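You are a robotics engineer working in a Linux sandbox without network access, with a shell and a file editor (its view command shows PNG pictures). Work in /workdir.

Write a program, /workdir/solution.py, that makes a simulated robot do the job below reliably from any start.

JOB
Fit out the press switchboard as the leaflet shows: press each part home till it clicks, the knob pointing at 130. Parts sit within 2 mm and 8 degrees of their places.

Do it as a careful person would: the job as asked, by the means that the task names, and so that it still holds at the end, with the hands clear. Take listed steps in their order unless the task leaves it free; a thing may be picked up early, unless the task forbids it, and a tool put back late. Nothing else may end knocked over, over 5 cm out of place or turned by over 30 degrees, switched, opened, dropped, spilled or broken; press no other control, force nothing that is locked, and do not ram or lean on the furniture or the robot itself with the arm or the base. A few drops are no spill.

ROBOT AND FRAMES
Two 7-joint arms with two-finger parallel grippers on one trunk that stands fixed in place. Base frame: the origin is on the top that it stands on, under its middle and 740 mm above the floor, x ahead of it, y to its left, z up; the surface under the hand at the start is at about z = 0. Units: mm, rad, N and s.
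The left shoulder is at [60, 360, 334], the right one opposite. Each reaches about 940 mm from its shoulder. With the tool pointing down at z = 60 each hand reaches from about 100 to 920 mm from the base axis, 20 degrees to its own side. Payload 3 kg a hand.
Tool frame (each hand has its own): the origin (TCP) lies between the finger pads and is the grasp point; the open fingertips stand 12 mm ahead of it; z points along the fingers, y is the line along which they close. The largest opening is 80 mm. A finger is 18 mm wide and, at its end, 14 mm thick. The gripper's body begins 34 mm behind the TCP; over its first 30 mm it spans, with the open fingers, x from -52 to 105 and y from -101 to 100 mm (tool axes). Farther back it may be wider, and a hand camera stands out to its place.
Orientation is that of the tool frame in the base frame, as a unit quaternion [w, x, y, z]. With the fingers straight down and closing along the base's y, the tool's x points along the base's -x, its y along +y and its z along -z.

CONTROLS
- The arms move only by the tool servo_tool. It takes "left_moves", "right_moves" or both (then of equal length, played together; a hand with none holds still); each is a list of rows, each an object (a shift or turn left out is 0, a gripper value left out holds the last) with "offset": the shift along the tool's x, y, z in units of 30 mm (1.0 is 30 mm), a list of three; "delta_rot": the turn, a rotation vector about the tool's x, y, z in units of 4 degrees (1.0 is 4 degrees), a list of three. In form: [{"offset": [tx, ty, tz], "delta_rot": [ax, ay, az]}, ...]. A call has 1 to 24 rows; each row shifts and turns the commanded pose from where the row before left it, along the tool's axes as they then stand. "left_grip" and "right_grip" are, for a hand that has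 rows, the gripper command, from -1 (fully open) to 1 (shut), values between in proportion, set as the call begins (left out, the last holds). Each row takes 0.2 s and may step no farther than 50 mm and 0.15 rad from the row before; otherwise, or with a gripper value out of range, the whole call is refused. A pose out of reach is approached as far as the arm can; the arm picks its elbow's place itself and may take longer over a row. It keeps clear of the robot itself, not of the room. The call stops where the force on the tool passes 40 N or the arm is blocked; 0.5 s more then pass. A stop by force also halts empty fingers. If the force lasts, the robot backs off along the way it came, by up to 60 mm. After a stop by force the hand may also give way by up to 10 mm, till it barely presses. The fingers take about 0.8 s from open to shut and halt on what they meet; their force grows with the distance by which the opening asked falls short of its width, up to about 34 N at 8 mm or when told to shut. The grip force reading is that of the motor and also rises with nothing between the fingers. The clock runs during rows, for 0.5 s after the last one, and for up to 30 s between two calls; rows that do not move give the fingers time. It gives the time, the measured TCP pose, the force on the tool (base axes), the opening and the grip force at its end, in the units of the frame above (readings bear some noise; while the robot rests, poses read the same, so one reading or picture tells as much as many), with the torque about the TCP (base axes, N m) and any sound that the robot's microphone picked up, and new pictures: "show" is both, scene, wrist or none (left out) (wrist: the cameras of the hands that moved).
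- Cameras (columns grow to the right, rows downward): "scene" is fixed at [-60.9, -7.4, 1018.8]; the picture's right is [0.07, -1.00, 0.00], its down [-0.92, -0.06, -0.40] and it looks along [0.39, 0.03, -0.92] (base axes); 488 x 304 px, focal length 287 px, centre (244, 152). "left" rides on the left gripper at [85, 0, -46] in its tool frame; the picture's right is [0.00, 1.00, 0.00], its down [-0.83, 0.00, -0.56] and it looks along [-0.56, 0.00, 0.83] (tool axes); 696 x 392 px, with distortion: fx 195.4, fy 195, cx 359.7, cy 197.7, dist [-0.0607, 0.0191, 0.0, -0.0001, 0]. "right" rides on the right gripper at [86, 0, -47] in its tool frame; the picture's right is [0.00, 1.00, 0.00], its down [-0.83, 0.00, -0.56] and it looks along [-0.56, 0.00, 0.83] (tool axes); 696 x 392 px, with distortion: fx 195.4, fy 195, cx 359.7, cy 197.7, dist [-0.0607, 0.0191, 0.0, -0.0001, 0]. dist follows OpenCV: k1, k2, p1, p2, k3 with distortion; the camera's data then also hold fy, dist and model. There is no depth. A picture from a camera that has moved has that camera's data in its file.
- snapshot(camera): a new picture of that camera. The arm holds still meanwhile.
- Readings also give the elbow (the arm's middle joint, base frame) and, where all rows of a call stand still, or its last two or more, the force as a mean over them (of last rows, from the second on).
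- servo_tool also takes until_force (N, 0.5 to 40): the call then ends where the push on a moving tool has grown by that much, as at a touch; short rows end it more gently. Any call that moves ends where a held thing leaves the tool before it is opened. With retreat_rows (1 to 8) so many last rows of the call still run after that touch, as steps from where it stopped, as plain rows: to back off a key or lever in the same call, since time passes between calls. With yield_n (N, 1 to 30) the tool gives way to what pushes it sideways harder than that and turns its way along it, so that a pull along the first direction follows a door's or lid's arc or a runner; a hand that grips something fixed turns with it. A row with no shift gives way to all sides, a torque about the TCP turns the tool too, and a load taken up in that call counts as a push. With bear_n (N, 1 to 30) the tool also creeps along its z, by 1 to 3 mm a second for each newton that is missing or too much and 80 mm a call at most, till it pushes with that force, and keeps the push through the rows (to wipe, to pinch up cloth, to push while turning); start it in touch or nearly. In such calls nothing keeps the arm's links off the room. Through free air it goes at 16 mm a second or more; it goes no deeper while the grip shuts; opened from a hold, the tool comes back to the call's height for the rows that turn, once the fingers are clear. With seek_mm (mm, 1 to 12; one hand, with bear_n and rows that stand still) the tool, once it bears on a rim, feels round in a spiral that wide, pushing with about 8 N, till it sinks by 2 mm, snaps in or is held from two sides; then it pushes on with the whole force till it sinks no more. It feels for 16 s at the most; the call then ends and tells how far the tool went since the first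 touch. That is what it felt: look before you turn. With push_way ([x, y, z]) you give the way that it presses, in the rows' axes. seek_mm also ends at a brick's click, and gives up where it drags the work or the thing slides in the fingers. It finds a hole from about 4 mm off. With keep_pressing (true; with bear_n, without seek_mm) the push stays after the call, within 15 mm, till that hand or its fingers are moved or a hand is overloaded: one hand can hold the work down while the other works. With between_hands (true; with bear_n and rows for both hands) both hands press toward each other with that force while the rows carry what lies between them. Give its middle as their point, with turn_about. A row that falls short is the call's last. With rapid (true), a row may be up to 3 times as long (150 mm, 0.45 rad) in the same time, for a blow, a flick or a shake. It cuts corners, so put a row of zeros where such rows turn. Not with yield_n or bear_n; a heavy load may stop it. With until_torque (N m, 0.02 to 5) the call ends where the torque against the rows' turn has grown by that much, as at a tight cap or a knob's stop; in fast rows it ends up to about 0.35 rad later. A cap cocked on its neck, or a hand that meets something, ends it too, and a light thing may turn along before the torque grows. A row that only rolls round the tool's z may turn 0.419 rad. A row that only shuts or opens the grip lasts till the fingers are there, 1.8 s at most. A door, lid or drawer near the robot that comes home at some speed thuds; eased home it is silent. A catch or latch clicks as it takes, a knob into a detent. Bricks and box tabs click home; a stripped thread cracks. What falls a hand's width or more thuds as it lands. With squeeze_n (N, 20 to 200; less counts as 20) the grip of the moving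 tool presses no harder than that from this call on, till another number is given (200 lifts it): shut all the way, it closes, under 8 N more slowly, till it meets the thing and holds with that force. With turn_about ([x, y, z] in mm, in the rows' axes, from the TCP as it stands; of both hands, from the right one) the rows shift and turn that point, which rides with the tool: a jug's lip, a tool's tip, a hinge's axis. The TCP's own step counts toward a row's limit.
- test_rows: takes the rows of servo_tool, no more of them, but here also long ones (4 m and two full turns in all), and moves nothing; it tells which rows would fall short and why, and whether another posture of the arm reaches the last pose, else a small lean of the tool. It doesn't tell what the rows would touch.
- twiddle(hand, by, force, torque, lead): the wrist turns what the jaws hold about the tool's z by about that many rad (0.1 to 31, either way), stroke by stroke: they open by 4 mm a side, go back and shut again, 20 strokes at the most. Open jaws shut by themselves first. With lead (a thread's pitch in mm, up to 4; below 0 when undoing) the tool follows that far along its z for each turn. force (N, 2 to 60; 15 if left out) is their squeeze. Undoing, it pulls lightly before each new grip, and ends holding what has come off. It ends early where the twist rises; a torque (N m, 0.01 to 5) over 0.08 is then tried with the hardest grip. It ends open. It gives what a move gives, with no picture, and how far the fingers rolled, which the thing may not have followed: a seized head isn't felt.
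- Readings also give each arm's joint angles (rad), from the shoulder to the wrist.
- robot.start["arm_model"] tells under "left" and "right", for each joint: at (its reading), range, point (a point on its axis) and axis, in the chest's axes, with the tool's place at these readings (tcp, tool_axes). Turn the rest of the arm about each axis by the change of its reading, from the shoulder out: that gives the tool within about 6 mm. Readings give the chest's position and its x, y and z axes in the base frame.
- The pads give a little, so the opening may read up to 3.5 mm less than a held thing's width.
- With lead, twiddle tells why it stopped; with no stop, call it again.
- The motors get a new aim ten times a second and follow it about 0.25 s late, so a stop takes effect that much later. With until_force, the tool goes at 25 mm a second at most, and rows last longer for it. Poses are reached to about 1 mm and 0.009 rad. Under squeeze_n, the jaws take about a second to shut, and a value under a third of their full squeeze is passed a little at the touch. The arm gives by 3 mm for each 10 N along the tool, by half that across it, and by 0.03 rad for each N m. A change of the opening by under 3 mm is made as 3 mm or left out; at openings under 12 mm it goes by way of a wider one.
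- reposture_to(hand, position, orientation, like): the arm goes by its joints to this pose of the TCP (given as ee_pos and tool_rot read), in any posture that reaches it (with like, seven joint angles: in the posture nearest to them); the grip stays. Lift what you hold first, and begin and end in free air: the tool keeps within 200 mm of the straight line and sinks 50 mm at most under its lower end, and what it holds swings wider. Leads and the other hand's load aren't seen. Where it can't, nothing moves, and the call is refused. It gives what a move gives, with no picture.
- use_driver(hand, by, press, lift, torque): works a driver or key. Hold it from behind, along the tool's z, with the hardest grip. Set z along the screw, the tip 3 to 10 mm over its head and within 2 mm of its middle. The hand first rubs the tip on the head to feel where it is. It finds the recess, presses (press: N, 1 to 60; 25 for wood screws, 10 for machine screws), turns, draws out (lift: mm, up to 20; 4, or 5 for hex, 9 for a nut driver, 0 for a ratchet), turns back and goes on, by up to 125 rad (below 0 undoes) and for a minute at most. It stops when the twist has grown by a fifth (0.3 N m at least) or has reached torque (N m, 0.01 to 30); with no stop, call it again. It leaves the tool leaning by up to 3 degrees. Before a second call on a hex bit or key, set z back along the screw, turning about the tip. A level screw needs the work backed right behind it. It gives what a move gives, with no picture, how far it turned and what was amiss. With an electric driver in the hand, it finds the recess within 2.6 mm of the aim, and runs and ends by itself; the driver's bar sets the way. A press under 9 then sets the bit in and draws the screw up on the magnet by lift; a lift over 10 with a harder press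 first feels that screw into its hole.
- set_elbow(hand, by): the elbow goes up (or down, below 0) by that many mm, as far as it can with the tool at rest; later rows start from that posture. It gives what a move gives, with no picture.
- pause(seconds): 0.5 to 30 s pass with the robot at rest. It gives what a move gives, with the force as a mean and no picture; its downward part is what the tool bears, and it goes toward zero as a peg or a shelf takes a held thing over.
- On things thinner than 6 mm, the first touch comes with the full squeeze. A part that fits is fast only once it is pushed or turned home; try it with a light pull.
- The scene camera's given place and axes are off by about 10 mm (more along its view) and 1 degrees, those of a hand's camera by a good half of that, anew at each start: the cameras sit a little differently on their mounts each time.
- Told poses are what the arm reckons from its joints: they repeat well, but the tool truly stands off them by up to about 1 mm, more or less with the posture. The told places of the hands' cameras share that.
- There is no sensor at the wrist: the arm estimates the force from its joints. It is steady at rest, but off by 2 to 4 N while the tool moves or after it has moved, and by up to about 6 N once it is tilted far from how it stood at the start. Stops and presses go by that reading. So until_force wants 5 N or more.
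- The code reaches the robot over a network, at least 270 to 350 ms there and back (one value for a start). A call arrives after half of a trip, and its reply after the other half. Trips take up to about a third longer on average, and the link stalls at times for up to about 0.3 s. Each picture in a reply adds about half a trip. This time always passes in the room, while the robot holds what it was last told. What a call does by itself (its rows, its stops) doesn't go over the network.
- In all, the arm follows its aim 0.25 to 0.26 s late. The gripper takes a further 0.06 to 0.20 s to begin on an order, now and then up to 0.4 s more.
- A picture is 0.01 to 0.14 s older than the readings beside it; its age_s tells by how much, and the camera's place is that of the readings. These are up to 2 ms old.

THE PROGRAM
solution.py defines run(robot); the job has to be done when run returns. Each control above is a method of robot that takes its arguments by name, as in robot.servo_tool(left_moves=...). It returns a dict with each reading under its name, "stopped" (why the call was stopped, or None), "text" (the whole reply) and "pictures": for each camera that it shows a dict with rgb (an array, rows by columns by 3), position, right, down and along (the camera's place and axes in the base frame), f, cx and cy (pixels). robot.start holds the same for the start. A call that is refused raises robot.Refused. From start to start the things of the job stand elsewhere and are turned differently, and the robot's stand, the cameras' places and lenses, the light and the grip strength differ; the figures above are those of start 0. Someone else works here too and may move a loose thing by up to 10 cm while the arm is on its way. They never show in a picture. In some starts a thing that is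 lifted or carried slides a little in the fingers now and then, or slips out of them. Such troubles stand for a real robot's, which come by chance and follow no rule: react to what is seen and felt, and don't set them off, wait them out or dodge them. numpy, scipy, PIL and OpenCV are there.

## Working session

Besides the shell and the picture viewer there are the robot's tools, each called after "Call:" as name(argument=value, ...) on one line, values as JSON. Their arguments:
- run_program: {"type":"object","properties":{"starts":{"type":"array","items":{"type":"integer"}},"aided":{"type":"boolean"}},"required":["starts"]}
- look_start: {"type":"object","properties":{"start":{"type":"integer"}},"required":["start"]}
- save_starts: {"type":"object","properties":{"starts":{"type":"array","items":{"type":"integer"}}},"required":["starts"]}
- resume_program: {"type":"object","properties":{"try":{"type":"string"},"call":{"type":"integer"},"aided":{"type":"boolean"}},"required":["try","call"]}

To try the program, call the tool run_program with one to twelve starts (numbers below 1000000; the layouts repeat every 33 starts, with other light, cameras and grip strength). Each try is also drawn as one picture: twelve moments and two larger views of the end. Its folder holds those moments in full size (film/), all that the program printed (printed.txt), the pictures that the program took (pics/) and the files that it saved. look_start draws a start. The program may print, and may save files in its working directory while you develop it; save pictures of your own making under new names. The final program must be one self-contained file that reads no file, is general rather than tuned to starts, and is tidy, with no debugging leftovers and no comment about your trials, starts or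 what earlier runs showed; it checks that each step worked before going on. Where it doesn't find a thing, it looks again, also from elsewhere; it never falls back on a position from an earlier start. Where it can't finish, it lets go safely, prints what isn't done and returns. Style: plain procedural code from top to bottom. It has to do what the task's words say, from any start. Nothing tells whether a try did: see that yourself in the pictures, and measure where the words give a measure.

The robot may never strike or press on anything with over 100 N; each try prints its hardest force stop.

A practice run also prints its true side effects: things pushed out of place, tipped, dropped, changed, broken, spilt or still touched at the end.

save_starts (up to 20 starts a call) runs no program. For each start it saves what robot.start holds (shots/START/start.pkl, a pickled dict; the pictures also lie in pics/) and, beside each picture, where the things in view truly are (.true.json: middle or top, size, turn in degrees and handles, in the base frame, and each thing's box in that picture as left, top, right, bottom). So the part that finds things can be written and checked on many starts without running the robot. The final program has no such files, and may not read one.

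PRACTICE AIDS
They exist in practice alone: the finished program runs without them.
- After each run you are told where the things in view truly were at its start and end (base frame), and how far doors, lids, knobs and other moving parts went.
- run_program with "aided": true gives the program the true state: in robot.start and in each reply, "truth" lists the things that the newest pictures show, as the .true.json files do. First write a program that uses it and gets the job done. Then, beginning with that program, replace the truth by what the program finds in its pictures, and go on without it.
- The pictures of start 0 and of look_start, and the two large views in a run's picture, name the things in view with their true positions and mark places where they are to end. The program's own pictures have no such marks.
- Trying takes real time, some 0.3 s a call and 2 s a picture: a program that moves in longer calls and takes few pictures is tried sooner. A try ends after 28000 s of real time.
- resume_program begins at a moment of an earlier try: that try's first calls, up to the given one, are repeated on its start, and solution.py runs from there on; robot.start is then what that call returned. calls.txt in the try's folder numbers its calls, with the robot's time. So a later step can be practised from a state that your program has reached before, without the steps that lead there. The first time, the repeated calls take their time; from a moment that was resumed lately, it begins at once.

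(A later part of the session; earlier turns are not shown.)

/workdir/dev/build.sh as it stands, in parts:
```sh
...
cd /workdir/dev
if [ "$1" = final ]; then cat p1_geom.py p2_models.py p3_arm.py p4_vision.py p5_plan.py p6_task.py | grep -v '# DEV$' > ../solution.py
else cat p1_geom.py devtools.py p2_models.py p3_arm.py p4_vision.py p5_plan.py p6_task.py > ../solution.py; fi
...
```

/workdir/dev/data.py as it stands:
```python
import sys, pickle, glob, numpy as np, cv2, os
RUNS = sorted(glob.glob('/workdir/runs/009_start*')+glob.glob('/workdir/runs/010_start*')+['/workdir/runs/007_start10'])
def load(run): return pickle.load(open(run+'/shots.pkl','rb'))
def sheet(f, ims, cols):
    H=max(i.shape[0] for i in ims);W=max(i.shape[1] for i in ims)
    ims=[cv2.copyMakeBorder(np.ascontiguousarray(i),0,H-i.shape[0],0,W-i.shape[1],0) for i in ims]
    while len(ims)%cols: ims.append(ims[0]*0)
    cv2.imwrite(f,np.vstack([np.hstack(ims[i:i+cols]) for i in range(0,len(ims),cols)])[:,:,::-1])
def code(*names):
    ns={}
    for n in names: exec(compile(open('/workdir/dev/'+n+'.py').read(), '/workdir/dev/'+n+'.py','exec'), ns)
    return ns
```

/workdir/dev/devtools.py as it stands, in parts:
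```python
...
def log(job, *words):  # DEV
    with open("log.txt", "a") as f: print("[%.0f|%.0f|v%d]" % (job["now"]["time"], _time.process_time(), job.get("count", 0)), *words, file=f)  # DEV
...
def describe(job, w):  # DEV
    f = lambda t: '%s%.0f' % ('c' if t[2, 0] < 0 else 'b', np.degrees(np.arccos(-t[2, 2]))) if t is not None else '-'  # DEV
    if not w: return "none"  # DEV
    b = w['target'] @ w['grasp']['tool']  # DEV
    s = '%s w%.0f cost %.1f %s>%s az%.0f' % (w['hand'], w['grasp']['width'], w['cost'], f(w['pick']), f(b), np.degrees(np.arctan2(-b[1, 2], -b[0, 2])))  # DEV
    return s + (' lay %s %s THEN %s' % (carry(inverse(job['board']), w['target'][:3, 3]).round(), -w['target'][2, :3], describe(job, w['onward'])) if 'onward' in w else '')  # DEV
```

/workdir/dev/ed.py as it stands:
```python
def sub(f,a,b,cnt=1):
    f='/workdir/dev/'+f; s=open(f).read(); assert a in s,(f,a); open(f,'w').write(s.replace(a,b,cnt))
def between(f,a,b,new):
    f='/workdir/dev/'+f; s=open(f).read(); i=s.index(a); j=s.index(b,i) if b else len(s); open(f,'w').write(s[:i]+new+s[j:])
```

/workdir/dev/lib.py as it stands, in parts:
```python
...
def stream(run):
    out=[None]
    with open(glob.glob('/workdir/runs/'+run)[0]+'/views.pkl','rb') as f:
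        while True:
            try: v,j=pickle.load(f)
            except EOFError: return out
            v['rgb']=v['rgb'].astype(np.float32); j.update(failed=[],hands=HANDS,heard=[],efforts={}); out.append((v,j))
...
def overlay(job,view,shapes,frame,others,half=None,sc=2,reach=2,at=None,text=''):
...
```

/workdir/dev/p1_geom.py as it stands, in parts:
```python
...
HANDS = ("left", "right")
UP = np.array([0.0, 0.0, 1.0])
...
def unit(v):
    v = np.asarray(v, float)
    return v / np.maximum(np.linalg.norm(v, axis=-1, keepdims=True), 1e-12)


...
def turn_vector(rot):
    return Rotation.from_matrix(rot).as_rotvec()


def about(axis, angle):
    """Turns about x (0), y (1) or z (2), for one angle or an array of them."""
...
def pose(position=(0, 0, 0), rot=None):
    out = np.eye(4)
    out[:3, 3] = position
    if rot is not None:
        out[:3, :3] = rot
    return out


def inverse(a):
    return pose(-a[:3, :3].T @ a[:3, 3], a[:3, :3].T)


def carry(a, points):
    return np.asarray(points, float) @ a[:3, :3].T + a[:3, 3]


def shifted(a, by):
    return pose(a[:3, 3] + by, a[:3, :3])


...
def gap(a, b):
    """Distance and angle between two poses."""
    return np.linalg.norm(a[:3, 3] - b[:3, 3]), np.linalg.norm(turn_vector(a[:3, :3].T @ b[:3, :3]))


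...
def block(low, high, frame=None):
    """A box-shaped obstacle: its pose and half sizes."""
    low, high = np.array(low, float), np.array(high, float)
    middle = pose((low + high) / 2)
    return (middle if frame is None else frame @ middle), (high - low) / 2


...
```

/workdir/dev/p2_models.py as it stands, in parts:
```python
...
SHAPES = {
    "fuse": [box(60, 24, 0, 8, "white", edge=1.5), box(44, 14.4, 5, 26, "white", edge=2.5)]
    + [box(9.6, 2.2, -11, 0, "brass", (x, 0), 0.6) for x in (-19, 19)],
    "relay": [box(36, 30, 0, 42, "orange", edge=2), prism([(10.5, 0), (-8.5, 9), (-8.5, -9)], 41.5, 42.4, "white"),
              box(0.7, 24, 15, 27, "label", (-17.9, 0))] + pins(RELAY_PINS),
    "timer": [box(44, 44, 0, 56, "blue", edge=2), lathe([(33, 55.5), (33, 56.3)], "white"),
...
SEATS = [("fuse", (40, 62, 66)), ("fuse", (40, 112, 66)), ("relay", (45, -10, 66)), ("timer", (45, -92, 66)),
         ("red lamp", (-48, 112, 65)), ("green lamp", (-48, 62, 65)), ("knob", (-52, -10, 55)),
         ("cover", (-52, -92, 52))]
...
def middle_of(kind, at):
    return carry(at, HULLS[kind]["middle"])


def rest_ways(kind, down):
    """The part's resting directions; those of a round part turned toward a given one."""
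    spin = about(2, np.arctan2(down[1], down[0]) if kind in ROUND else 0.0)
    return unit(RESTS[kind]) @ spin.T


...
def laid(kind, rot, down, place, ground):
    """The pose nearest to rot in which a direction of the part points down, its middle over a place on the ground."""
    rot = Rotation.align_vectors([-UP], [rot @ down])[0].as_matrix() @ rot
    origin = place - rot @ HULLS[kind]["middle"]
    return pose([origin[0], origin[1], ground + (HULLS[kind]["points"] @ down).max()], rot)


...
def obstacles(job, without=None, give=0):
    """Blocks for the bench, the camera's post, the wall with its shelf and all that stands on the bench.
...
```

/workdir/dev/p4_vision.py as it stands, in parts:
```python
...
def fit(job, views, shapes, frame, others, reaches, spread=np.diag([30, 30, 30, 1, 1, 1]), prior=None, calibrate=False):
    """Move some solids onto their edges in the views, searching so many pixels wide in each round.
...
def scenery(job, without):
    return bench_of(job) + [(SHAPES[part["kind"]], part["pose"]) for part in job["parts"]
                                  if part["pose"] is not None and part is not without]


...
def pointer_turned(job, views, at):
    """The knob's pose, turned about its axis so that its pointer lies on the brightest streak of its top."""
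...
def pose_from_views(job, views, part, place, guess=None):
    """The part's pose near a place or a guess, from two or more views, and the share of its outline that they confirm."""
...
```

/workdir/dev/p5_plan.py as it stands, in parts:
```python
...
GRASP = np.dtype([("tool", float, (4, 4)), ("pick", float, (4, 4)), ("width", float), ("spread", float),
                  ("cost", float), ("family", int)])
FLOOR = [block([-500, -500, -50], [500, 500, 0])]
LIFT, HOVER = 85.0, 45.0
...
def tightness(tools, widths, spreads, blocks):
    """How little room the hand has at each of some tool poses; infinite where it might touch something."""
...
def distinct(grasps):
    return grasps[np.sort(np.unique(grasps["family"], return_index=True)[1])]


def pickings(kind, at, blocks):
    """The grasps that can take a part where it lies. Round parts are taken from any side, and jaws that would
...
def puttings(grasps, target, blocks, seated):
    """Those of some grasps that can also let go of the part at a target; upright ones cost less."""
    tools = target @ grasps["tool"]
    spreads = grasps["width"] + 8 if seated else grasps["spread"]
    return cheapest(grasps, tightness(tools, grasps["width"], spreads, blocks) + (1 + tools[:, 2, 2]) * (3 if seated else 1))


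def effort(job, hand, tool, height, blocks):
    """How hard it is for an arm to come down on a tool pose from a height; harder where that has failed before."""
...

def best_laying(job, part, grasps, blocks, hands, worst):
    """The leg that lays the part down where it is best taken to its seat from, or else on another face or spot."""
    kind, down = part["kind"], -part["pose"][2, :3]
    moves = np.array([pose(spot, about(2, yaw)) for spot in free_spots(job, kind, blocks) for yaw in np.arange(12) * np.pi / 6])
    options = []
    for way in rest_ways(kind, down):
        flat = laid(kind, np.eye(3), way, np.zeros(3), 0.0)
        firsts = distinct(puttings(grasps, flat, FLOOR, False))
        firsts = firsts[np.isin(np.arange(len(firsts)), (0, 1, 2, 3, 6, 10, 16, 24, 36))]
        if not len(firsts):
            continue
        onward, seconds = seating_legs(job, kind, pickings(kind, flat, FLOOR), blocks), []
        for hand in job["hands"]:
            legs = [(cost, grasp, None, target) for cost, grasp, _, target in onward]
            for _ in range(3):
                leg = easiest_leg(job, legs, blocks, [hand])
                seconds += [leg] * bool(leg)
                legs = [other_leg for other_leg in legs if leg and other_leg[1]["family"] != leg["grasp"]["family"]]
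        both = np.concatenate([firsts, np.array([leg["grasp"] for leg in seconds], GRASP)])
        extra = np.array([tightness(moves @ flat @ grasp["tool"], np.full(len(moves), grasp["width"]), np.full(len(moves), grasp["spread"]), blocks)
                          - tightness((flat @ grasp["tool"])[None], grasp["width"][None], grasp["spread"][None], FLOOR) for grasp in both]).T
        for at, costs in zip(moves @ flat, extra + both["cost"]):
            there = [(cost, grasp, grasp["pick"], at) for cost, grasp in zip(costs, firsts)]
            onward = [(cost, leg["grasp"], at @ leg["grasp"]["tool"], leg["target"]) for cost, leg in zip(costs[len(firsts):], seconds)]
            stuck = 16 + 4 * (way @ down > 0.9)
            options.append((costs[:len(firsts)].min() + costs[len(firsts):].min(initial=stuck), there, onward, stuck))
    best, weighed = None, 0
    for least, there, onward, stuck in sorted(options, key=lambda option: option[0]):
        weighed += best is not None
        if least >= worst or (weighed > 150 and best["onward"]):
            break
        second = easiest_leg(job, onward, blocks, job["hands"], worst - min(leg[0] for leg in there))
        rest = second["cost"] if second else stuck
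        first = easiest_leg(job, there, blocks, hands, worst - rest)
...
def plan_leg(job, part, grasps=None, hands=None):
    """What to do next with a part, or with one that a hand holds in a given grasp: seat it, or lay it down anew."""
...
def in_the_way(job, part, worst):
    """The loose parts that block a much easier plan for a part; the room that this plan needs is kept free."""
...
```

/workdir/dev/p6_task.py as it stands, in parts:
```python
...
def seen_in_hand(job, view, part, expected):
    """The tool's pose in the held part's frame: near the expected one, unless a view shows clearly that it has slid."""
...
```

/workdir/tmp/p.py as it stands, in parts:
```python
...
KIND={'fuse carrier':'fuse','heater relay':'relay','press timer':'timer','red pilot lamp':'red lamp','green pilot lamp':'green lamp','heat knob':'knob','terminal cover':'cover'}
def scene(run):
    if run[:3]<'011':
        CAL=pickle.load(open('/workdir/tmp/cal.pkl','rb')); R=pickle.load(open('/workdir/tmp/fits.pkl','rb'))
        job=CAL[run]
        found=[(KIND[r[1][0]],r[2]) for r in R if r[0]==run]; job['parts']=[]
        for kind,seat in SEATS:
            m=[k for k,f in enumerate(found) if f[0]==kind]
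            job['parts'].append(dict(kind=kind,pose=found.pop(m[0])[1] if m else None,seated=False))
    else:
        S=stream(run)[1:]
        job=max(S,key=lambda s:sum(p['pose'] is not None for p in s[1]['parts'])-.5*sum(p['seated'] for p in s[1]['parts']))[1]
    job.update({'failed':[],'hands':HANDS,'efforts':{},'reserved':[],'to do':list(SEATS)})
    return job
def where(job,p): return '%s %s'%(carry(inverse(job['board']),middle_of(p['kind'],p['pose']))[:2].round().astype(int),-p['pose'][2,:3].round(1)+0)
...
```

```bash
cd /workdir; export OMP_NUM_THREADS=1 OPENBLAS_NUM_THREADS=1; cat > tmp/q.py <<'E'
import sys; sys.path.insert(0,'/workdir/tmp')
from p import *
job=scene('014_start0')
for p in job['parts']: print(p['kind'],where(job,p), middle_of(p['kind'],p['pose'])[2])
part=job['parts'][4]
job['parts']=[part]
job['to do']=SEATS[4:]
b=obstacles(job,part); g=pickings(part['kind'],part['pose'],b); print(len(g), len(distinct(g)))
d=distinct(g)
print(sorted(set(np.degrees(np.arccos(-d['pick'][:,2,2])).round())))
for way in rest_ways(part['kind'],-part['pose'][2,:3]):
    flat=laid(part['kind'],np.eye(3),way,np.zeros(3),0.0)
    f=distinct(puttings(g,flat,FLOOR,False)); print(way,len(f))
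print(job['board'][:3,3], part['pose'][:3,3])
print(describe(job,plan_leg(job,part)))
for hand in HANDS: print([round(effort(job,hand,t,LIFT,b),1) for t in d['pick'][:40]])
E
python tmp/q.py; timeout 500 python tmp/p.py 010_start16 010_start19 010_start22 010_start32 009_start21 010_start29 009_start6 007_start10
```

```text
fuse [-153  201] [ 0.3 -0.9  0.2] 20.35575741903747
fuse [-123  286] [ 0.  -1.   0.3] 23.86027674136197
relay [ 86 374] [0. 1. 0.] 27.100676154429852
timer [ 60 210] [ 0.  0. -1.] 49.07005407356973
red lamp [-174 -246] [0. 0. 1.] 15.838745519338964
green lamp [ -54 -366] [1.  0.2 0.1] 24.22191623531921
knob [-122 -297] [ 0.  0. -1.] 23.882437138159965
cover [ -31 -211] [ 0.  0. -1.] 23.76215690287257
11720 255
[np.float64(0.0), np.float64(4.0), np.float64(8.0), np.float64(12.0), np.float64(16.0), np.float64(20.0), np.float64(24.0), np.float64(28.0), np.float64(32.0), np.float64(36.0), np.float64(40.0), np.float64(44.0), np.float64(48.0), np.float64(52.0), np.float64(56.0)]
[-0.27  0.96  0.07] 0
[0. 0. 1.] 255
[364.77 -21.47   1.06] [ 190.86 -267.29   19.34]
none
[inf, inf, inf, inf, inf, inf, inf, inf, inf, inf, inf, inf, inf, inf, inf, inf, inf, inf, inf, inf, inf, inf, inf, inf, inf, inf, inf, inf, inf, inf, inf, inf, inf, inf, inf, inf, inf, inf, inf, inf]
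[inf, inf, inf, inf, inf, inf, inf, inf, inf, inf, inf, inf, inf, inf, inf, inf, inf, inf, inf, inf, inf, inf, inf, inf, inf, inf, inf, inf, inf, inf, inf, inf, inf, inf, inf, inf, inf, inf, inf, inf]multiprocessing.pool.RemoteTraceback: 
"""
Traceback (most recent call last):
  File "/workdir/tmp/p.py", line 20, in one
    job=scene(run); out=[]; name=run.split('start')[1]; t=time.time()
  File "/workdir/tmp/p.py", line 8, in scene
    job=CAL[run]
        ~~~^^^^^
KeyError: '010_start16'
"""

The above exception was the direct cause of the following exception:

Traceback (most recent call last):
  File "/workdir/tmp/p.py", line 41, in <module>
    for o in Pool(2).imap(one,sys.argv[1:]): print(o,flush=True)
             ~~~~~~~~~~~~^^^^^^^^^^^^^^^^^^
KeyError: '010_start16'
```

```bash
cd /workdir; export OMP_NUM_THREADS=1 OPENBLAS_NUM_THREADS=1; cat > tmp/q.py <<'E'
import sys; sys.path.insert(0,'/workdir/tmp')
from p import *
job=scene('014_start0')
part=job['parts'][4]
b=obstacles(job,part)
t0=time.time();n=0
for hand in HANDS:
  print(hand)
  for tilt in (0,15,30,45,55):
    row=[]
    for az in range(0,360,30):
        c=[]
        for roll in (0,np.pi):
            t=pose(part['pose'][:3,3]+[0,0,10],about(2,np.radians(az))@about(1,np.radians(tilt))@about(0,np.pi)@about(2,roll))
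            c.append(effort(job,hand,t,LIFT,b));n+=1
        row.append('%4.1f/%4.1f'%tuple(c))
    print(tilt,' '.join(row))
print((time.time()-t0)/n)
print(pickle.load(open('/workdir/tmp/cal.pkl','rb')).keys())
import json
for s in range(33):
    T=json.load(open(glob.glob('/workdir/shots/%d/pics/*scene.true.json'%s)[0]))
    T=T if isinstance(T,list) else T.get('things',T)
    near=[]
    for t in T:
        if t.get('name') in KIND:
            m=np.array(t.get('middle') or t.get('top'))
            d=np.linalg.norm(m[:2]-[60,-360])
            if d<260: near.append('%s %s d%.0f'%(KIND[t['name']],m[:2].round(),d))
    if near: print(s,near)
E
python tmp/q.py
```

```text
left
0  inf/ inf  inf/ inf  inf/ inf  inf/ inf  inf/ inf  inf/ inf  inf/ inf  inf/ inf  inf/ inf  inf/ inf  inf/ inf  inf/ inf
15  inf/ inf  inf/ inf  inf/ inf  inf/ inf  inf/ inf  inf/ inf  inf/ inf  inf/ inf  inf/ inf  inf/ inf  inf/ inf  inf/ inf
30  inf/ inf  0.8/ inf  0.8/ inf  inf/ inf  inf/ inf  inf/ inf  inf/ inf  inf/ inf  inf/ inf  inf/ inf  inf/ inf  inf/ inf
45  inf/ inf  0.7/ inf  1.1/ inf  inf/ inf  inf/ inf  inf/ inf  inf/ inf  inf/ inf  inf/ inf  inf/ inf  inf/ inf  inf/ inf
55  inf/ inf  1.1/ 1.1  1.6/ 1.6  inf/ inf  inf/ inf  inf/ inf  inf/ inf  inf/ inf  inf/ inf  inf/ inf  inf/ inf  inf/ inf
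right
0  inf/ inf  inf/ inf  inf/ inf  inf/ inf  inf/ inf  inf/ inf  inf/ inf  inf/ inf  inf/ inf  inf/ inf  inf/ inf  inf/ inf
15  inf/ inf  inf/ inf  inf/ inf  inf/ inf  inf/ inf  inf/ inf  inf/ inf  inf/ inf  inf/ inf  inf/ inf  inf/ inf  inf/ inf
30  inf/ inf  inf/ inf  inf/ inf  inf/ inf  inf/ inf  inf/ inf  inf/ inf  inf/ inf  inf/ inf  inf/ inf  inf/ inf  inf/ inf
45  0.7/ 0.7  0.5/ 0.5  0.7/ 0.7  inf/ 2.2  inf/ inf  inf/ inf  inf/ inf  inf/ inf  inf/ inf  inf/ inf  inf/ inf  inf/ inf
55  0.9/ 0.9  0.6/ 0.5  1.0/ 1.0  0.9/ 0.9  inf/ inf  inf/ inf  inf/ inf  inf/ inf  inf/ inf  inf/ inf  inf/ inf  1.2/ 1.2
0.0025438894828160603
dict_keys(['/workdir/runs/007_start10', '/workdir/runs/009_start21', '/workdir/runs/009_start5', '/workdir/runs/009_start6', '/workdir/runs/010_start16', '/workdir/runs/010_start17', '/workdir/runs/010_start19', '/workdir/runs/010_start2', '/workdir/runs/010_start22', '/workdir/runs/010_start29', '/workdir/runs/010_start32', '/workdir/runs/010_start9'])Traceback (most recent call last):
  File "/workdir/tmp/q.py", line 28, in <module>
    d=np.linalg.norm(m[:2]-[60,-360])
                     ~^^^^
IndexError: too many indices for array: array is 0-dimensional, but 1 were indexed
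```

```bash
cd /workdir/dev; export OMP_NUM_THREADS=1 OPENBLAS_NUM_THREADS=1; python - <<'E'
from ed import *
f='p5_plan.py'
sub(f,'''def best_laying(job, part, grasps, blocks, hands, worst):''','''def layings(job, kind, grasps, way, down, blocks, hands):
    """A pose on the floor in which a part that rests on down can be let go to rest on way, and some grasps for that.

    Where the hand can't turn it all the way, it is left to tip over by the rest.
    """
    for short in (0, 0.2, 0.4):
        release = laid(kind, laid(kind, np.eye(3), way, np.zeros(3), 0.0)[:3, :3], unit(way + short * down), np.zeros(3), 0.0)
        found = (grasp for grasp in distinct(puttings(grasps, release, FLOOR, False))
                 if any(effort(job, hand, grasp["pick"], LIFT, blocks) < 6 for hand in hands))
        found = [grasp for k, grasp in zip(range(37), found) if k in (0, 1, 2, 3, 6, 10, 16, 24, 36)]
        if found or way @ down < -0.5:
            break
    found = np.array(found, GRASP)
    found["cost"] += 5 * short
    return release, found


def best_laying(job, part, grasps, blocks, hands, worst):''')
sub(f,'''        firsts = distinct(puttings(grasps, flat, FLOOR, False))
        firsts = firsts[np.isin(np.arange(len(firsts)), (0, 1, 2, 3, 6, 10, 16, 24, 36))]
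''','''        release, firsts = layings(job, kind, grasps, way, down, blocks, hands)
''')
between(f,'''        both = np.concatenate([firsts,''','''            stuck = 16''','''        both = np.concatenate([firsts, np.array([leg["grasp"] for leg in seconds], GRASP)])
        tools = [release @ grasp["tool"] for grasp in firsts] + [flat @ leg["grasp"]["tool"] for leg in seconds]
        extra = np.array([tightness(moves @ tool, np.full(len(moves), grasp["width"]), np.full(len(moves), grasp["spread"]), blocks)
                          - tightness(tool[None], grasp["width"][None], grasp["spread"][None], FLOOR) for tool, grasp in zip(tools, both)]).T
        for at, costs in zip(moves, extra + both["cost"]):
            there = [(cost, grasp, grasp["pick"], at @ release) for cost, grasp in zip(costs, firsts)]
            onward = [(cost, leg["grasp"], at @ flat @ leg["grasp"]["tool"], leg["target"]) for cost, leg in zip(costs[len(firsts):], seconds)]
''')
E
grep -n "stuck = 16" p5_plan.py; cd ..; sed -i "s#job=CAL\[run\]#run='/workdir/runs/'+run; job=CAL[run]#" tmp/p.py; timeout 570 python tmp/p.py 014_start0 010_start16 010_start19 010_start22 010_start32 009_start21 010_start29 009_start6 007_start10
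```

```text
210:            stuck = 16 + 4 * (way @ down > 0.9)
0 hard fuse [-153 201] [ 0.3 -0.9 0.2] right w60 cost 18.4 c35>b48 az90 lay [ 40. -300. 38.] [-0. -0. 1.] THEN none blockers ['timer']
0 timer [ 60 210] [ 0. 0. -1.] left w44 cost 0.8 b1>b0 az-180 lay [-220. -80. 11.] [-0. -0. -1.] THEN left w44 cost 0.4 b0>b0 az110
0 fuse [-153 201] [ 0.3 -0.9 0.2] left w60 cost 7.2 b42>b34 az-60 lay [ 4. 334. 25.] [-0. -0.96 0.28] THEN left w44 cost 4.4 b50>c56 az90
0 red lamp [-174 -246] [0. 0. 1.] right w21 cost 9.0 b44>c31 az-44 lay [ 42. -442. 13.] [-0.26 0.93 0.26] THEN right w21 cost 4.0 b34>c60 az-146
0 red lamp [ 40 -440] [-0.3 0.9 0.3] right w21 cost 4.7 b3>b14 az76 lay [ 41. -437. 11.] [-0.27 0.96 0.07] THEN right w21 cost 3.4 b46>c48 az-146
0 done 58s
16 hard fuse [ 47 345] [ 0. -1. 0.3] none blockers []
16 relay [-157 165] [-0.2 1. 0.2] right w53 cost 7.6 c11>c16 az30 lay [ 8. 326. 27.] [-0. 1. -0.] THEN right w36 cost 1.9 b50>c40 az-90
16 knob [-162 -368] [ 0.2 -1. 0. ] right w32 cost 5.1 b58>c32 az-139 lay [ 40. -340. 12.] [-0. -0. -1.] THEN right w32 cost 1.6 c12>c12 az151
16 cover missing
16 done 29s
19 fuse [-161 182] [0. 0. 1.] right w60 cost 7.9 b40>c34 az-60 lay [ 44. -346. 25.] [-0. -0.96 0.28] THEN left w44 cost 4.8 b42>c64 az90
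19 fuse [ 74 336] [ 0. -1. 0.3] right w60 cost 9.5 b50>b50 az-120 lay [ 36. -346. 25.] [-0. -0.96 0.28] THEN left w44 cost 4.7 c30>b76 az90
19 done 20s
22 fuse [-94 337] [ 0. -1. 0.3] left w60 cost 4.7 b2>b2 az120 lay [-96. 334. 25.] [-0. -0.96 0.28] THEN right w44 cost 3.7 b50>c56 az90
22 fuse [ 94 398] [ 0. -1. 0.3] left w60 cost 4.8 b2>b2 az-60 lay [-96. 334. 25.] [-0. -0.96 0.28] THEN right w44 cost 3.7 b50>c56 az90
22 relay [ 84 255] [0. 1. 0.] right w36 cost 2.8 b22>b22 az90 lay [ -20. -324. 27.] [-0. 1. -0.] THEN right w36 cost 2.0 b50>c40 az-90
22 timer [-142 23] [0. 1. 0.] right w67 cost 11.1 b37>b36 az180 lay [ -20. -297. 34.] [-0. 1. -0.] THEN right w44 cost 1.4 b54>c36 az-90
22 red lamp [-161 -189] [0.6 0. 0.8] right w21 cost 5.4 b38>c10 az-176 lay [-283. -440. 11.] [0.99 0.08 0.07] THEN right w21 cost 3.2 b46>c48 az94
22 green lamp [-167 -251] [ 1. -0.2 0.1] right w29 cost 6.9 b26>b26 az-31 lay [-102. 337. 23.] [ 0.99 -0.15 0.07] THEN left w21 cost 4.0 b50>c44 az117
22 knob [-161 -346] [ 0.7 -0.7 0. ] right w32 cost 5.1 b58>c32 az43 lay [-100. 340. 12.] [-0. -0. -1.] THEN right w32 cost 1.7 c12>c12 az150
22 done 36s
32 fuse [-82 308] [ 0. -1. 0.3] left w60 cost 4.8 c2>c2 az60 lay [-104. 334. 25.] [-0. -0.96 0.28] THEN right w44 cost 3.7 b50>c56 az90
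32 relay [ 8 175] [0. 1. 0.] left w53 cost 8.0 b16>b16 az-150 lay [ 8. 326. 27.] [-0. 1. -0.] THEN right w36 cost 1.9 b50>c40 az-90
32 red lamp [-136 -156] [ 0.9 -0.3 0.1] right w21 cost 5.4 b46>b46 az12 lay [-277. -339. 11.] [ 0.95 -0.31 0.07] THEN right w21 cost 3.7 c26>b68 az90
32 done 20s
21 fuse [-121 285] [ 0. -1. 0.3] right w60 cost 5.2 b14>b14 az60 lay [ 44. -334. 25.] [-0. -0.96 0.28] THEN right w44 cost 3.8 b50>c56 az90
21 fuse missing
21 relay [-158 217] [0.2 1. 0.1] right w36 cost 3.1 c13>b6 az60 lay [ 48. -326. 27.] [-0. 1. -0.] THEN right w36 cost 1.9 b50>c40 az-90
21 red lamp [-135 -408] [0. 0. 1.] right w21 cost 5.9 b52>c34 az38 lay [-97. 342. 23.] [-0.62 0.79 0.07] THEN left w21 cost 3.3 b50>c44 az56
21 green lamp [-101 -208] [0.9 0.4 0.1] right w21 cost 5.2 c14>c14 az-159 lay [-283. -441. 11.] [0.93 0.36 0.07] THEN right w21 cost 3.6 b46>c48 az75
21 hard knob [-182 -348] [0. 0. 1.] right w32 cost 18.9 c32>b58 az110 lay [-104. 349. 28.] [ 0.35 -0.94 0. ] THEN none blockers []
21 knob [-182 -348] [0. 0. 1.] right w32 cost 18.9 c32>b58 az110 lay [-104. 349. 28.] [ 0.35 -0.94 0. ] THEN none
21 knob [-100 340] [ 0.4 -0.9 0. ] left w32 cost 4.4 c30>b49 az80 lay [-100. 342. 15.] [ 0.07 -0.18 -0.98] THEN right w32 cost 1.7 b12>b12 az150
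21 done 38s
29 fuse [113 221] [ 0. -1. 0.3] left w60 cost 6.7 b6>b6 az90 lay [ -0. -193. 25.] [-0. -0.96 0.28] THEN left w44 cost 5.1 c30>b76 az90
29 cover [ 93 -236] [ 0. 0. -1.] right w29 cost 1.0 b4>b4 az-30 lay [ 40. -240. 12.] [-0. -0. -1.] THEN right w59 cost 0.5 b0>b0 az-51
29 done 17s
6 fuse [-106 303] [ 0. -1. 0.3] left w60 cost 8.3 c6>c6 az-0 lay [-227. -180. 13.] [-0. -0.96 0.28] THEN left w44 cost 6.0 b38>c68 az90
6 hard fuse [-159 163] [ 0. -1. 0.1] left w60 cost 22.6 b11>b22 az-0 lay [-227. -200. 13.] [-0. -0.96 0.28] THEN none blockers ['timer']
6 timer [ 7 217] [0. 1. 0.] right w44 cost 3.7 b18>b18 az-60 lay [ 8. -280. 34.] [-0. 1. -0.] THEN right w44 cost 1.5 b54>c36 az-90
6 fuse [-159 163] [ 0. -1. 0.1] right w60 cost 7.5 c19>c30 az-60 lay [-224. -114. 13.] [-0. -0.96 0.28] THEN left w44 cost 4.7 c26>b80 az90
6 relay [ 45 396] [0.3 1. 0.1] left w36 cost 5.0 b3>b10 az-120 lay [ -8. 326. 27.] [-0. 1. -0.] THEN left w36 cost 1.7 b50>c40 az-90
6 red lamp [ -93 -172] [1. 0.1 0.1] left w21 cost 5.5 b6>b6 az-117 lay [ -2. 337. 23.] [1. 0.06 0.07] THEN left w21 cost 3.5 b46>c48 az93
6 knob [-123 -400] [ 0.9 -0.5 0. ] right w20 cost 8.4 b34>b34 az-119 lay [ 49. -345. 28.] [ 0.88 -0.48 -0. ] THEN left w32 cost 4.4 b50>c40 az151
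6 done 42s
10 fuse [-161 -67] [0. 0. 1.] right w60 cost 8.0 c12>b52 az180 lay [-287. -260. 17.] [-0. 0.9 0.44] THEN right w44 cost 4.1 b50>c56 az90
10 fuse [-280 -260] [0. 0.9 0.4] right w60 cost 4.9 b20>b10 az120 lay [ 4. 334. 25.] [-0. 0.96 0.28] THEN right w44 cost 3.8 b50>c56 az90
10 relay missing
10 timer [-163 76] [-0.2 1. -0.2] right w67 cost 10.3 c11>c16 az-90 lay [-303. -260. 22.] [-0. 1. -0.] THEN right w44 cost 1.3 b54>c36 az-90
10 green lamp [-104 -189] [1. 0. 0.1] right w21 cost 6.1 c18>c18 az-151 lay [-283. -342. 11.] [ 1. -0.02 0.07] THEN right w21 cost 4.2 b46>c48 az107
10 done 26s
```

```bash
cd /workdir; export OMP_NUM_THREADS=1 OPENBLAS_NUM_THREADS=1; cat > tmp/q.py <<'E'
import sys; sys.path.insert(0,'/workdir/tmp')
from p import *
job=scene('010_start16')
for p in job['parts']:
    if p['pose'] is not None: print(p['kind'],where(job,p), middle_of(p['kind'],p['pose'])[2].round(1), p['pose'][:3,0])
part=job['parts'][0] if abs(carry(inverse(job['board']),job['parts'][0]['pose'][:3,3])[0]-47)<20 else job['parts'][1]
for give in (0,20,45):
    g=pickings(part['kind'],part['pose'],obstacles(job,part,give)); print(len(g),set(g['width']))
g=pickings(part['kind'],part['pose'],FLOOR); print(len(g),set(g['width']))
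g=pickings(part['kind'],part['pose'],[block([-900,-900,-50],[900,900,12],job['board'])]); print(len(g),set(g['width']))
E
python tmp/q.py; ls runs/010_start16/pics | head -30 | tr '\n' ' '
```

```text
fuse [ 47 345] [ 0.  -1.   0.3] 24.4 [ 0.35 -0.94  0.  ]
fuse [-135  262] [ 0.  -1.   0.3] 23.1 [-0.93 -0.36 -0.  ]
relay [-157  165] [-0.2  1.   0.2] 21.6 [0.68 0.7  0.21]
timer [104 180] [0. 1. 0.] 34.7 [-0.03 -1.    0.  ]
red lamp [-126 -251] [1.  0.3 0.1] 23.4 [-0.27 -0.1  -0.96]
green lamp [ -52 -315] [ 0.8 -0.5  0.1] 23.4 [ 0.38 -0.4  -0.84]
knob [-162 -368] [ 0.2 -1.   0. ] 16.1 [-0.01 -0.98 -0.2 ]
570 {np.float64(26.0)}
880 {np.float64(26.0)}
888 {np.float64(26.0)}
10594 {np.float64(26.0), np.float64(60.0), np.float64(44.0)}
3777 {np.float64(26.0), np.float64(60.0), np.float64(44.0)}
000_left.json 000_left.png 000_right.json 000_right.png 000_scene.json 000_scene.png 004_right.json 004_right.png 011_right.json 011_right.png 013_right.json 013_right.png 016_right.json 016_right.png 018_right.json 018_right.png 022_right.json 022_right.png 026_right.json 026_right.png 030_right.json 030_right.png 035_right.json 035_right.png 040_right.json 040_right.png 044_right.json 044_right.png 048_right.json 048_right.png 
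```

```bash
cd /workdir; export OMP_NUM_THREADS=1 OPENBLAS_NUM_THREADS=1; cat >> tmp/q.py <<'E'
b=obstacles(job,part)
g=pickings(part['kind'],part['pose'],b); d=distinct(g)
print(job['board'][:3,3])
for x in d[:8]: print(x['cost'].round(1), x['pick'][:3,2], x['pick'][:3,0],[round(effort(job,h,x['pick'],LIFT,b),1) for h in HANDS])
down=-part['pose'][2,:3]
for way in rest_ways('fuse',down):
    print(way,len(puttings(g,laid('fuse',np.eye(3),way,np.zeros(3),0.),FLOOR,False)), len(layings(job,'fuse',g,way,down,b,HANDS)[1]))
E
python tmp/q.py | tail -12
```

```text
[ 366.09 -419.79    0.97]
3.6 [ 0.05 -0.13 -0.99] [ 0.35 -0.93  0.14] [np.float64(0.0), np.float64(0.0)]
3.6 [ 0.05 -0.13 -0.99] [-0.35  0.93 -0.14] [np.float64(0.0), np.float64(0.2)]
3.6 [ 0.02 -0.07 -1.  ] [-0.35  0.93 -0.07] [np.float64(0.0), np.float64(0.2)]
3.6 [ 0.02 -0.07 -1.  ] [ 0.35 -0.93  0.07] [np.float64(0.0), np.float64(0.0)]
3.6 [ 0.07 -0.2  -0.98] [-0.34  0.92 -0.21] [np.float64(0.0), np.float64(0.3)]
3.6 [ 0.07 -0.2  -0.98] [ 0.34 -0.92  0.21] [np.float64(0.0), np.float64(0.0)]
3.7 [ 0.1  -0.26 -0.96] [-0.34  0.9  -0.28] [np.float64(0.0), np.float64(0.4)]
3.7 [ 0.1  -0.26 -0.96] [ 0.34 -0.9   0.28] [np.float64(0.0), np.float64(0.0)]
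[0.   0.96 0.28] 0 0
[ 0.   -0.96  0.28] 0 0
[0. 0. 1.] 0 0
```

```bash
cd /workdir/dev; export OMP_NUM_THREADS=1 OPENBLAS_NUM_THREADS=1; python - <<'E'
from ed import *
f='p5_plan.py'
between(f,'''    for short in (0, 0.2, 0.4):''','''        found = (grasp for''','''    flat = laid(kind, np.eye(3), way, np.zeros(3), 0.0)
    for lowest in unit([way, way.round(), way + 0.2 * down, way + 0.4 * down]):
        release = laid(kind, flat[:3, :3], lowest, np.zeros(3), 0.0)
''')
sub(f,'''    found["cost"] += 5 * short
    return release, found''','''    found["cost"] += 5 * gap(flat, release)[1]
    return flat, release, found''')
sub(f,'''        flat = laid(kind, np.eye(3), way, np.zeros(3), 0.0)
        release, firsts = layings(''','''        flat, release, firsts = layings(''')
sub(f,'''    """A pose on the floor in which a part that rests on down can be let go to rest on way, and some grasps for that.

    Where the hand can't turn it all the way, it is left to tip over by the rest.
''','''    """For a part that is to rest on way instead of down: its pose on the floor, the pose to let go in, some grasps.

    Where the hand can't turn it all the way, it is left to tip over by the rest.
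''')
E
cd ..; cat > tmp/q.py <<'E'
import sys; sys.path.insert(0,'/workdir/tmp')
from p import *
job=stream('014_start3')[-1][1]
job.update({'failed':[],'hands':HANDS,'efforts':{},'reserved':[],'to do':list(SEATS[4:])})
for p in job['parts']:
    if p['pose'] is not None: print(p['kind'],where(job,p), middle_of(p['kind'],p['pose'])[2].round(1), p['pose'][:3,2],p['seated'])
print(open('/workdir/runs/014_start3/log.txt').read()[-500:])
E
python tmp/q.py; python tmp/p.py 010_start16 | head -3
```

```text
fuse [40 62] [ 0.  0. -1.] 74.3 [ 0. -0.  1.] True
fuse [ 40 112] [ 0.  0. -1.] 74.3 [0. 0. 1.] True
relay [ 45 -10] [ 0.  0. -1.] 82.5 [0. 0. 1.] True
timer [ 45 -92] [ 0.  0. -1.] 89.8 [-0.  0.  1.] True
green lamp [-135 -422] [1.  0.1 0.1] 11.8 [ 0.85 -0.53 -0.07] False
knob [ -54 -231] [ 0.  0. -1.] 23.0 [-0. -0.  1.] False
cover [  79 -213] [ 0.  0. -1.] 23.7 [-0. -0.  1.] False
5|60|v72]   still knob 0.26 2 [-0.9 -0.3 -0.1] [ 0.  0. -0.]
[661|60|v72]   at pick [ 0.3 -0.2 -0. ] [-0.  -0.2  0.1] None [-1.8, 1.6, -1.8]
[663|60|v72]   gripped 0.0 21.4 [-1.9, 1.6, -1.7]
[687|61|v75] measured red lamp right 0.02 (array([ -81.5, -366.2,   22.8]), array([1. , 0.3, 0.1]), [-102])
[706|62|v79] sightings red lamp [array([ -43.5, -260. ])]
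[726|62|v82] measured red lamp left 0.54 (array([ -38.9, -262.4,   22.9]), array([1. , 0.2, 0.1]), [123])
[726|63|v82] plans red lamp ['none']

16 fuse [ 47 345] [ 0. -1. 0.3] right w26 cost 8.7 b4>b4 az30 lay [ 4. 333. 24.] [-0. -1. -0.] THEN right w44 cost 3.7 b50>c56 az90
16 relay [-157 165] [-0.2 1. 0.2] right w53 cost 7.6 c11>c16 az30 lay [ 8. 326. 27.] [-0. 1. -0.] THEN right w36 cost 1.9 b50>c40 az-90
16 knob [-162 -368] [ 0.2 -1. 0. ] right w32 cost 5.1 b58>c32 az-139 lay [ 40. -340. 12.] [-0. -0. -1.] THEN right w32 cost 1.6 c12>c12 az151
```

```bash
cd /workdir; export OMP_NUM_THREADS=1 OPENBLAS_NUM_THREADS=1; cat > tmp/q.py <<'E'
import sys; sys.path.insert(0,'/workdir/tmp')
from p import *
S=stream('014_start3'); job=S[82][1]
job.update({'failed':[],'hands':HANDS,'efforts':{},'reserved':[],'to do':list(SEATS[4:])})
part=job['parts'][4]
part['pose']=pose_from_views(job,[S[k][0] for k in (80,81,82)],part,carry(job['board'],[-39,-262,23]))[0]
print(part['pose'][:3,2])
print(describe(job,plan_leg(job,part)))
bl=in_the_way(job,part,np.inf); print([b['kind'] for b in bl])
print(describe(job,plan_leg({**job,'parts':job['parts'][:4]},part)))
for b in bl: print(describe(job,plan_leg(job,b)))
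E
python tmp/q.py
```

```text
[-0.99 -0.12 -0.07]
none
['knob']
right w21 cost 5.5 c10>c10 az97 lay [  40. -437.   11.] [0.99 0.12 0.07] THEN right w21 cost 3.6 b42>c52 az-137
left w32 cost 2.6 c4>c4 az95 lay [-200. -200.    0.] [-0. -0. -1.] THEN left w32 cost 1.3 b8>b8 az0
```

```bash
cd /workdir; export OMP_NUM_THREADS=1 OPENBLAS_NUM_THREADS=1; for r in 014_start8 014_start1 014_start5 013_start2 013_start17; do echo $r; awk '/plans knob/{s=""} {s=s"\n"$0} /plans cover/{print s; exit}' runs/$r/log.txt > /dev/null; grep -n "plans knob" runs/$r/log.txt | tail -1 | cut -d: -f1 | { read n; tail -n +$n runs/$r/log.txt | grep -E "plans knob|gripped|in hand|pushed" | head -5 | cut -c1-150; }; done
```

```text
014_start8
[1041|96|v121] plans knob ['right w32 cost 2.3 c8>c8 az124']
[1057|96|v122]   gripped 30.9 32.0 [-0.4, 2.8, 0.1]
[1059|96|v123]   in hand 0.39 narrow 24 wide 24 [-0.2  0.3  0.6] [-0.   0.5  0.1]
[1081|97|v124]   in hand 0.48 narrow 42 wide 44 [0.1 0.2 0. ] [ 0.1  0.3 -0. ]
[1090|97|v124]   pushed [ 1.  -0.7 -0.4] [0.5 0.4 0.1] ['snap'] stopped in row 10 (right hand): it sank and bears again, or is held from two sides; th
014_start1
[956|93|v94] plans knob ['right w32 cost 2.0 c12>c12 az-158']
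[978|93|v95]   gripped 30.7 32.0 [0.4, 0.4, 0.2]
[980|94|v96]   in hand 0.34 narrow 13 wide 20 [-1.3  0.3  0.1] [-0.1 -0.1  0. ]
[999|95|v97]   in hand 0.52 narrow 50 wide 51 [-0.1  0.2  0.1] [-0.  0. -0.]
[1009|95|v97]   pushed [ 0.2  0.2 -0.5] [0.3 0.7 0.4] ['snap'] stopped in row 10 (right hand): it sank and bears again, or is held from two sides; the
014_start5
[953|117|v100] plans knob ['right w32 cost 1.9 c8>c8 az-159']
[970|117|v101]   gripped 30.5 32.0 [0.8, -0.1, 0.8]
[972|118|v102]   in hand 0.47 narrow 38 wide 39 [-0.4 -0.1  0.9] [0.1 0.6 0. ]
[1001|119|v103]   in hand 0.56 narrow 58 wide 57 [-0.5 -0.1  0.2] [ 0.  -0.6  0. ]
[1010|119|v103]   pushed [ 0.7  1.  -0.4] [ 0.3  0.4 -0.3] ['snap'] stopped in row 10 (right hand): it sank and bears again, or is held from two sides
013_start2
[667|54|v82] plans knob ['right w32 cost 1.8 b12>b12 az-178']
[687|54|v83]   gripped 30.9 32.0 [2.8, -2.1, 1.0]
[689|54|v84]   in hand 0.57 narrow 78 wide 80 [-1.4  0.   0.9] [-0.1 -0.  -0.2]
[706|55|v85]   in hand 0.57 narrow 78 wide 82 [-0.3  0.   0.2] [-0.1  0.1 -0.2]
[716|55|v85]   pushed [-3.  -0.1 -0.1] [ 0.5 -0.1  0.1] ['snap'] stopped in row 10 (right hand): it sank and bears again, or is held from two sides; t
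013_start17
[1003|69|v88] plans knob ['right w32 cost 2.2 b8>b8 az2']
[1024|69|v89]   gripped 31.0 32.0 [1.6, -2.4, 1.6]
[1027|69|v90]   in hand 0.46 narrow 43 wide 43 [-2.  -0.1  0.4] [-0.1  0.6  0.1]
[1044|70|v91]   in hand 0.59 narrow 70 wide 71 [-0.2 -0.1  0.1] [ 0.  -0.2 -0. ]
[1055|70|v91]   pushed [1.1 0.2 0.3] [ 0.1  0.  -0.3] ['snap'] stopped in row 10 (right hand): it sank and bears again, or is held from two sides; the
```

```bash
cd /workdir; export OMP_NUM_THREADS=1 OPENBLAS_NUM_THREADS=1; cat > tmp/q.py <<'E'
import sys; sys.path.insert(0,'/workdir/dev')
from lib import *
ims=[]
for run,v0 in (('014_start8',122),('014_start1',95),('014_start5',101),('013_start2',83),('013_start17',89)):
    S=stream(run)
    job=S[v0][1]; part=[p for p in job['parts'] if p['kind']=='knob'][0]
    for v in (v0+1,v0+2):
        view,job=S[v]; p=[p for p in job['parts'] if p['kind']=='knob'][0]
        if v==v0+1:
            g=inverse(part['pose'])@shifted(view['tool'],-LIFT*UP)
        g=seen_in_hand(job,view,p,g)
        at=view['tool']@inverse(g)
        t=pointer_turned(job,[view],at)
        axes=at[:3,:3]
        f,sh,ev=fit(job,[view],SHAPES['knob'],t,scenery(job,p),(3,2,2),np.kron(np.eye(2),axes)*[1,1,1,.02,.02,.3])
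        print(run,v,'streak %.1f fit %.1f'%(np.degrees(turn_vector((inverse(at)@t)[:3,:3])[2]),np.degrees(turn_vector((inverse(at)@f)[:3,:3])[2])),'%.2f'%sh, 'abs %.1f'%np.degrees(np.arctan2(f[1,0],f[0,0])))
        ims.append(overlay(job,view,SHAPES['knob'],at,scenery(job,p),half=45,sc=3,at=carry(at,[0,0,14]),text='%s v%d'%(run[4:],v)))
cv2.imwrite('/workdir/tmp/o.png',cv2.cvtColor(np.vstack([np.hstack(ims[0::2]),np.hstack(ims[1::2])]),cv2.COLOR_RGB2BGR))
E
python tmp/q.py | grep -v "in hand"
```

```text
014_start8 123 streak -6.0 fit -1.5 0.39 abs -60.4
014_start8 124 streak -12.0 fit -8.1 0.53 abs -8.0
014_start1 96 streak 8.0 fit 0.2 0.35 abs -140.1
014_start1 97 streak 6.0 fit 6.4 0.52 abs 6.3
014_start5 102 streak 4.0 fit -0.4 0.47 abs -60.1
014_start5 103 streak 2.0 fit 0.9 0.56 abs 1.0
013_start2 84 streak -2.0 fit 0.0 0.57 abs -164.4
013_start2 85 streak 0.0 fit 0.1 0.58 abs 0.2
013_start17 90 streak 2.0 fit -0.6 0.46 abs 105.6
013_start17 91 streak 0.0 fit -0.1 0.59 abs -0.5
```

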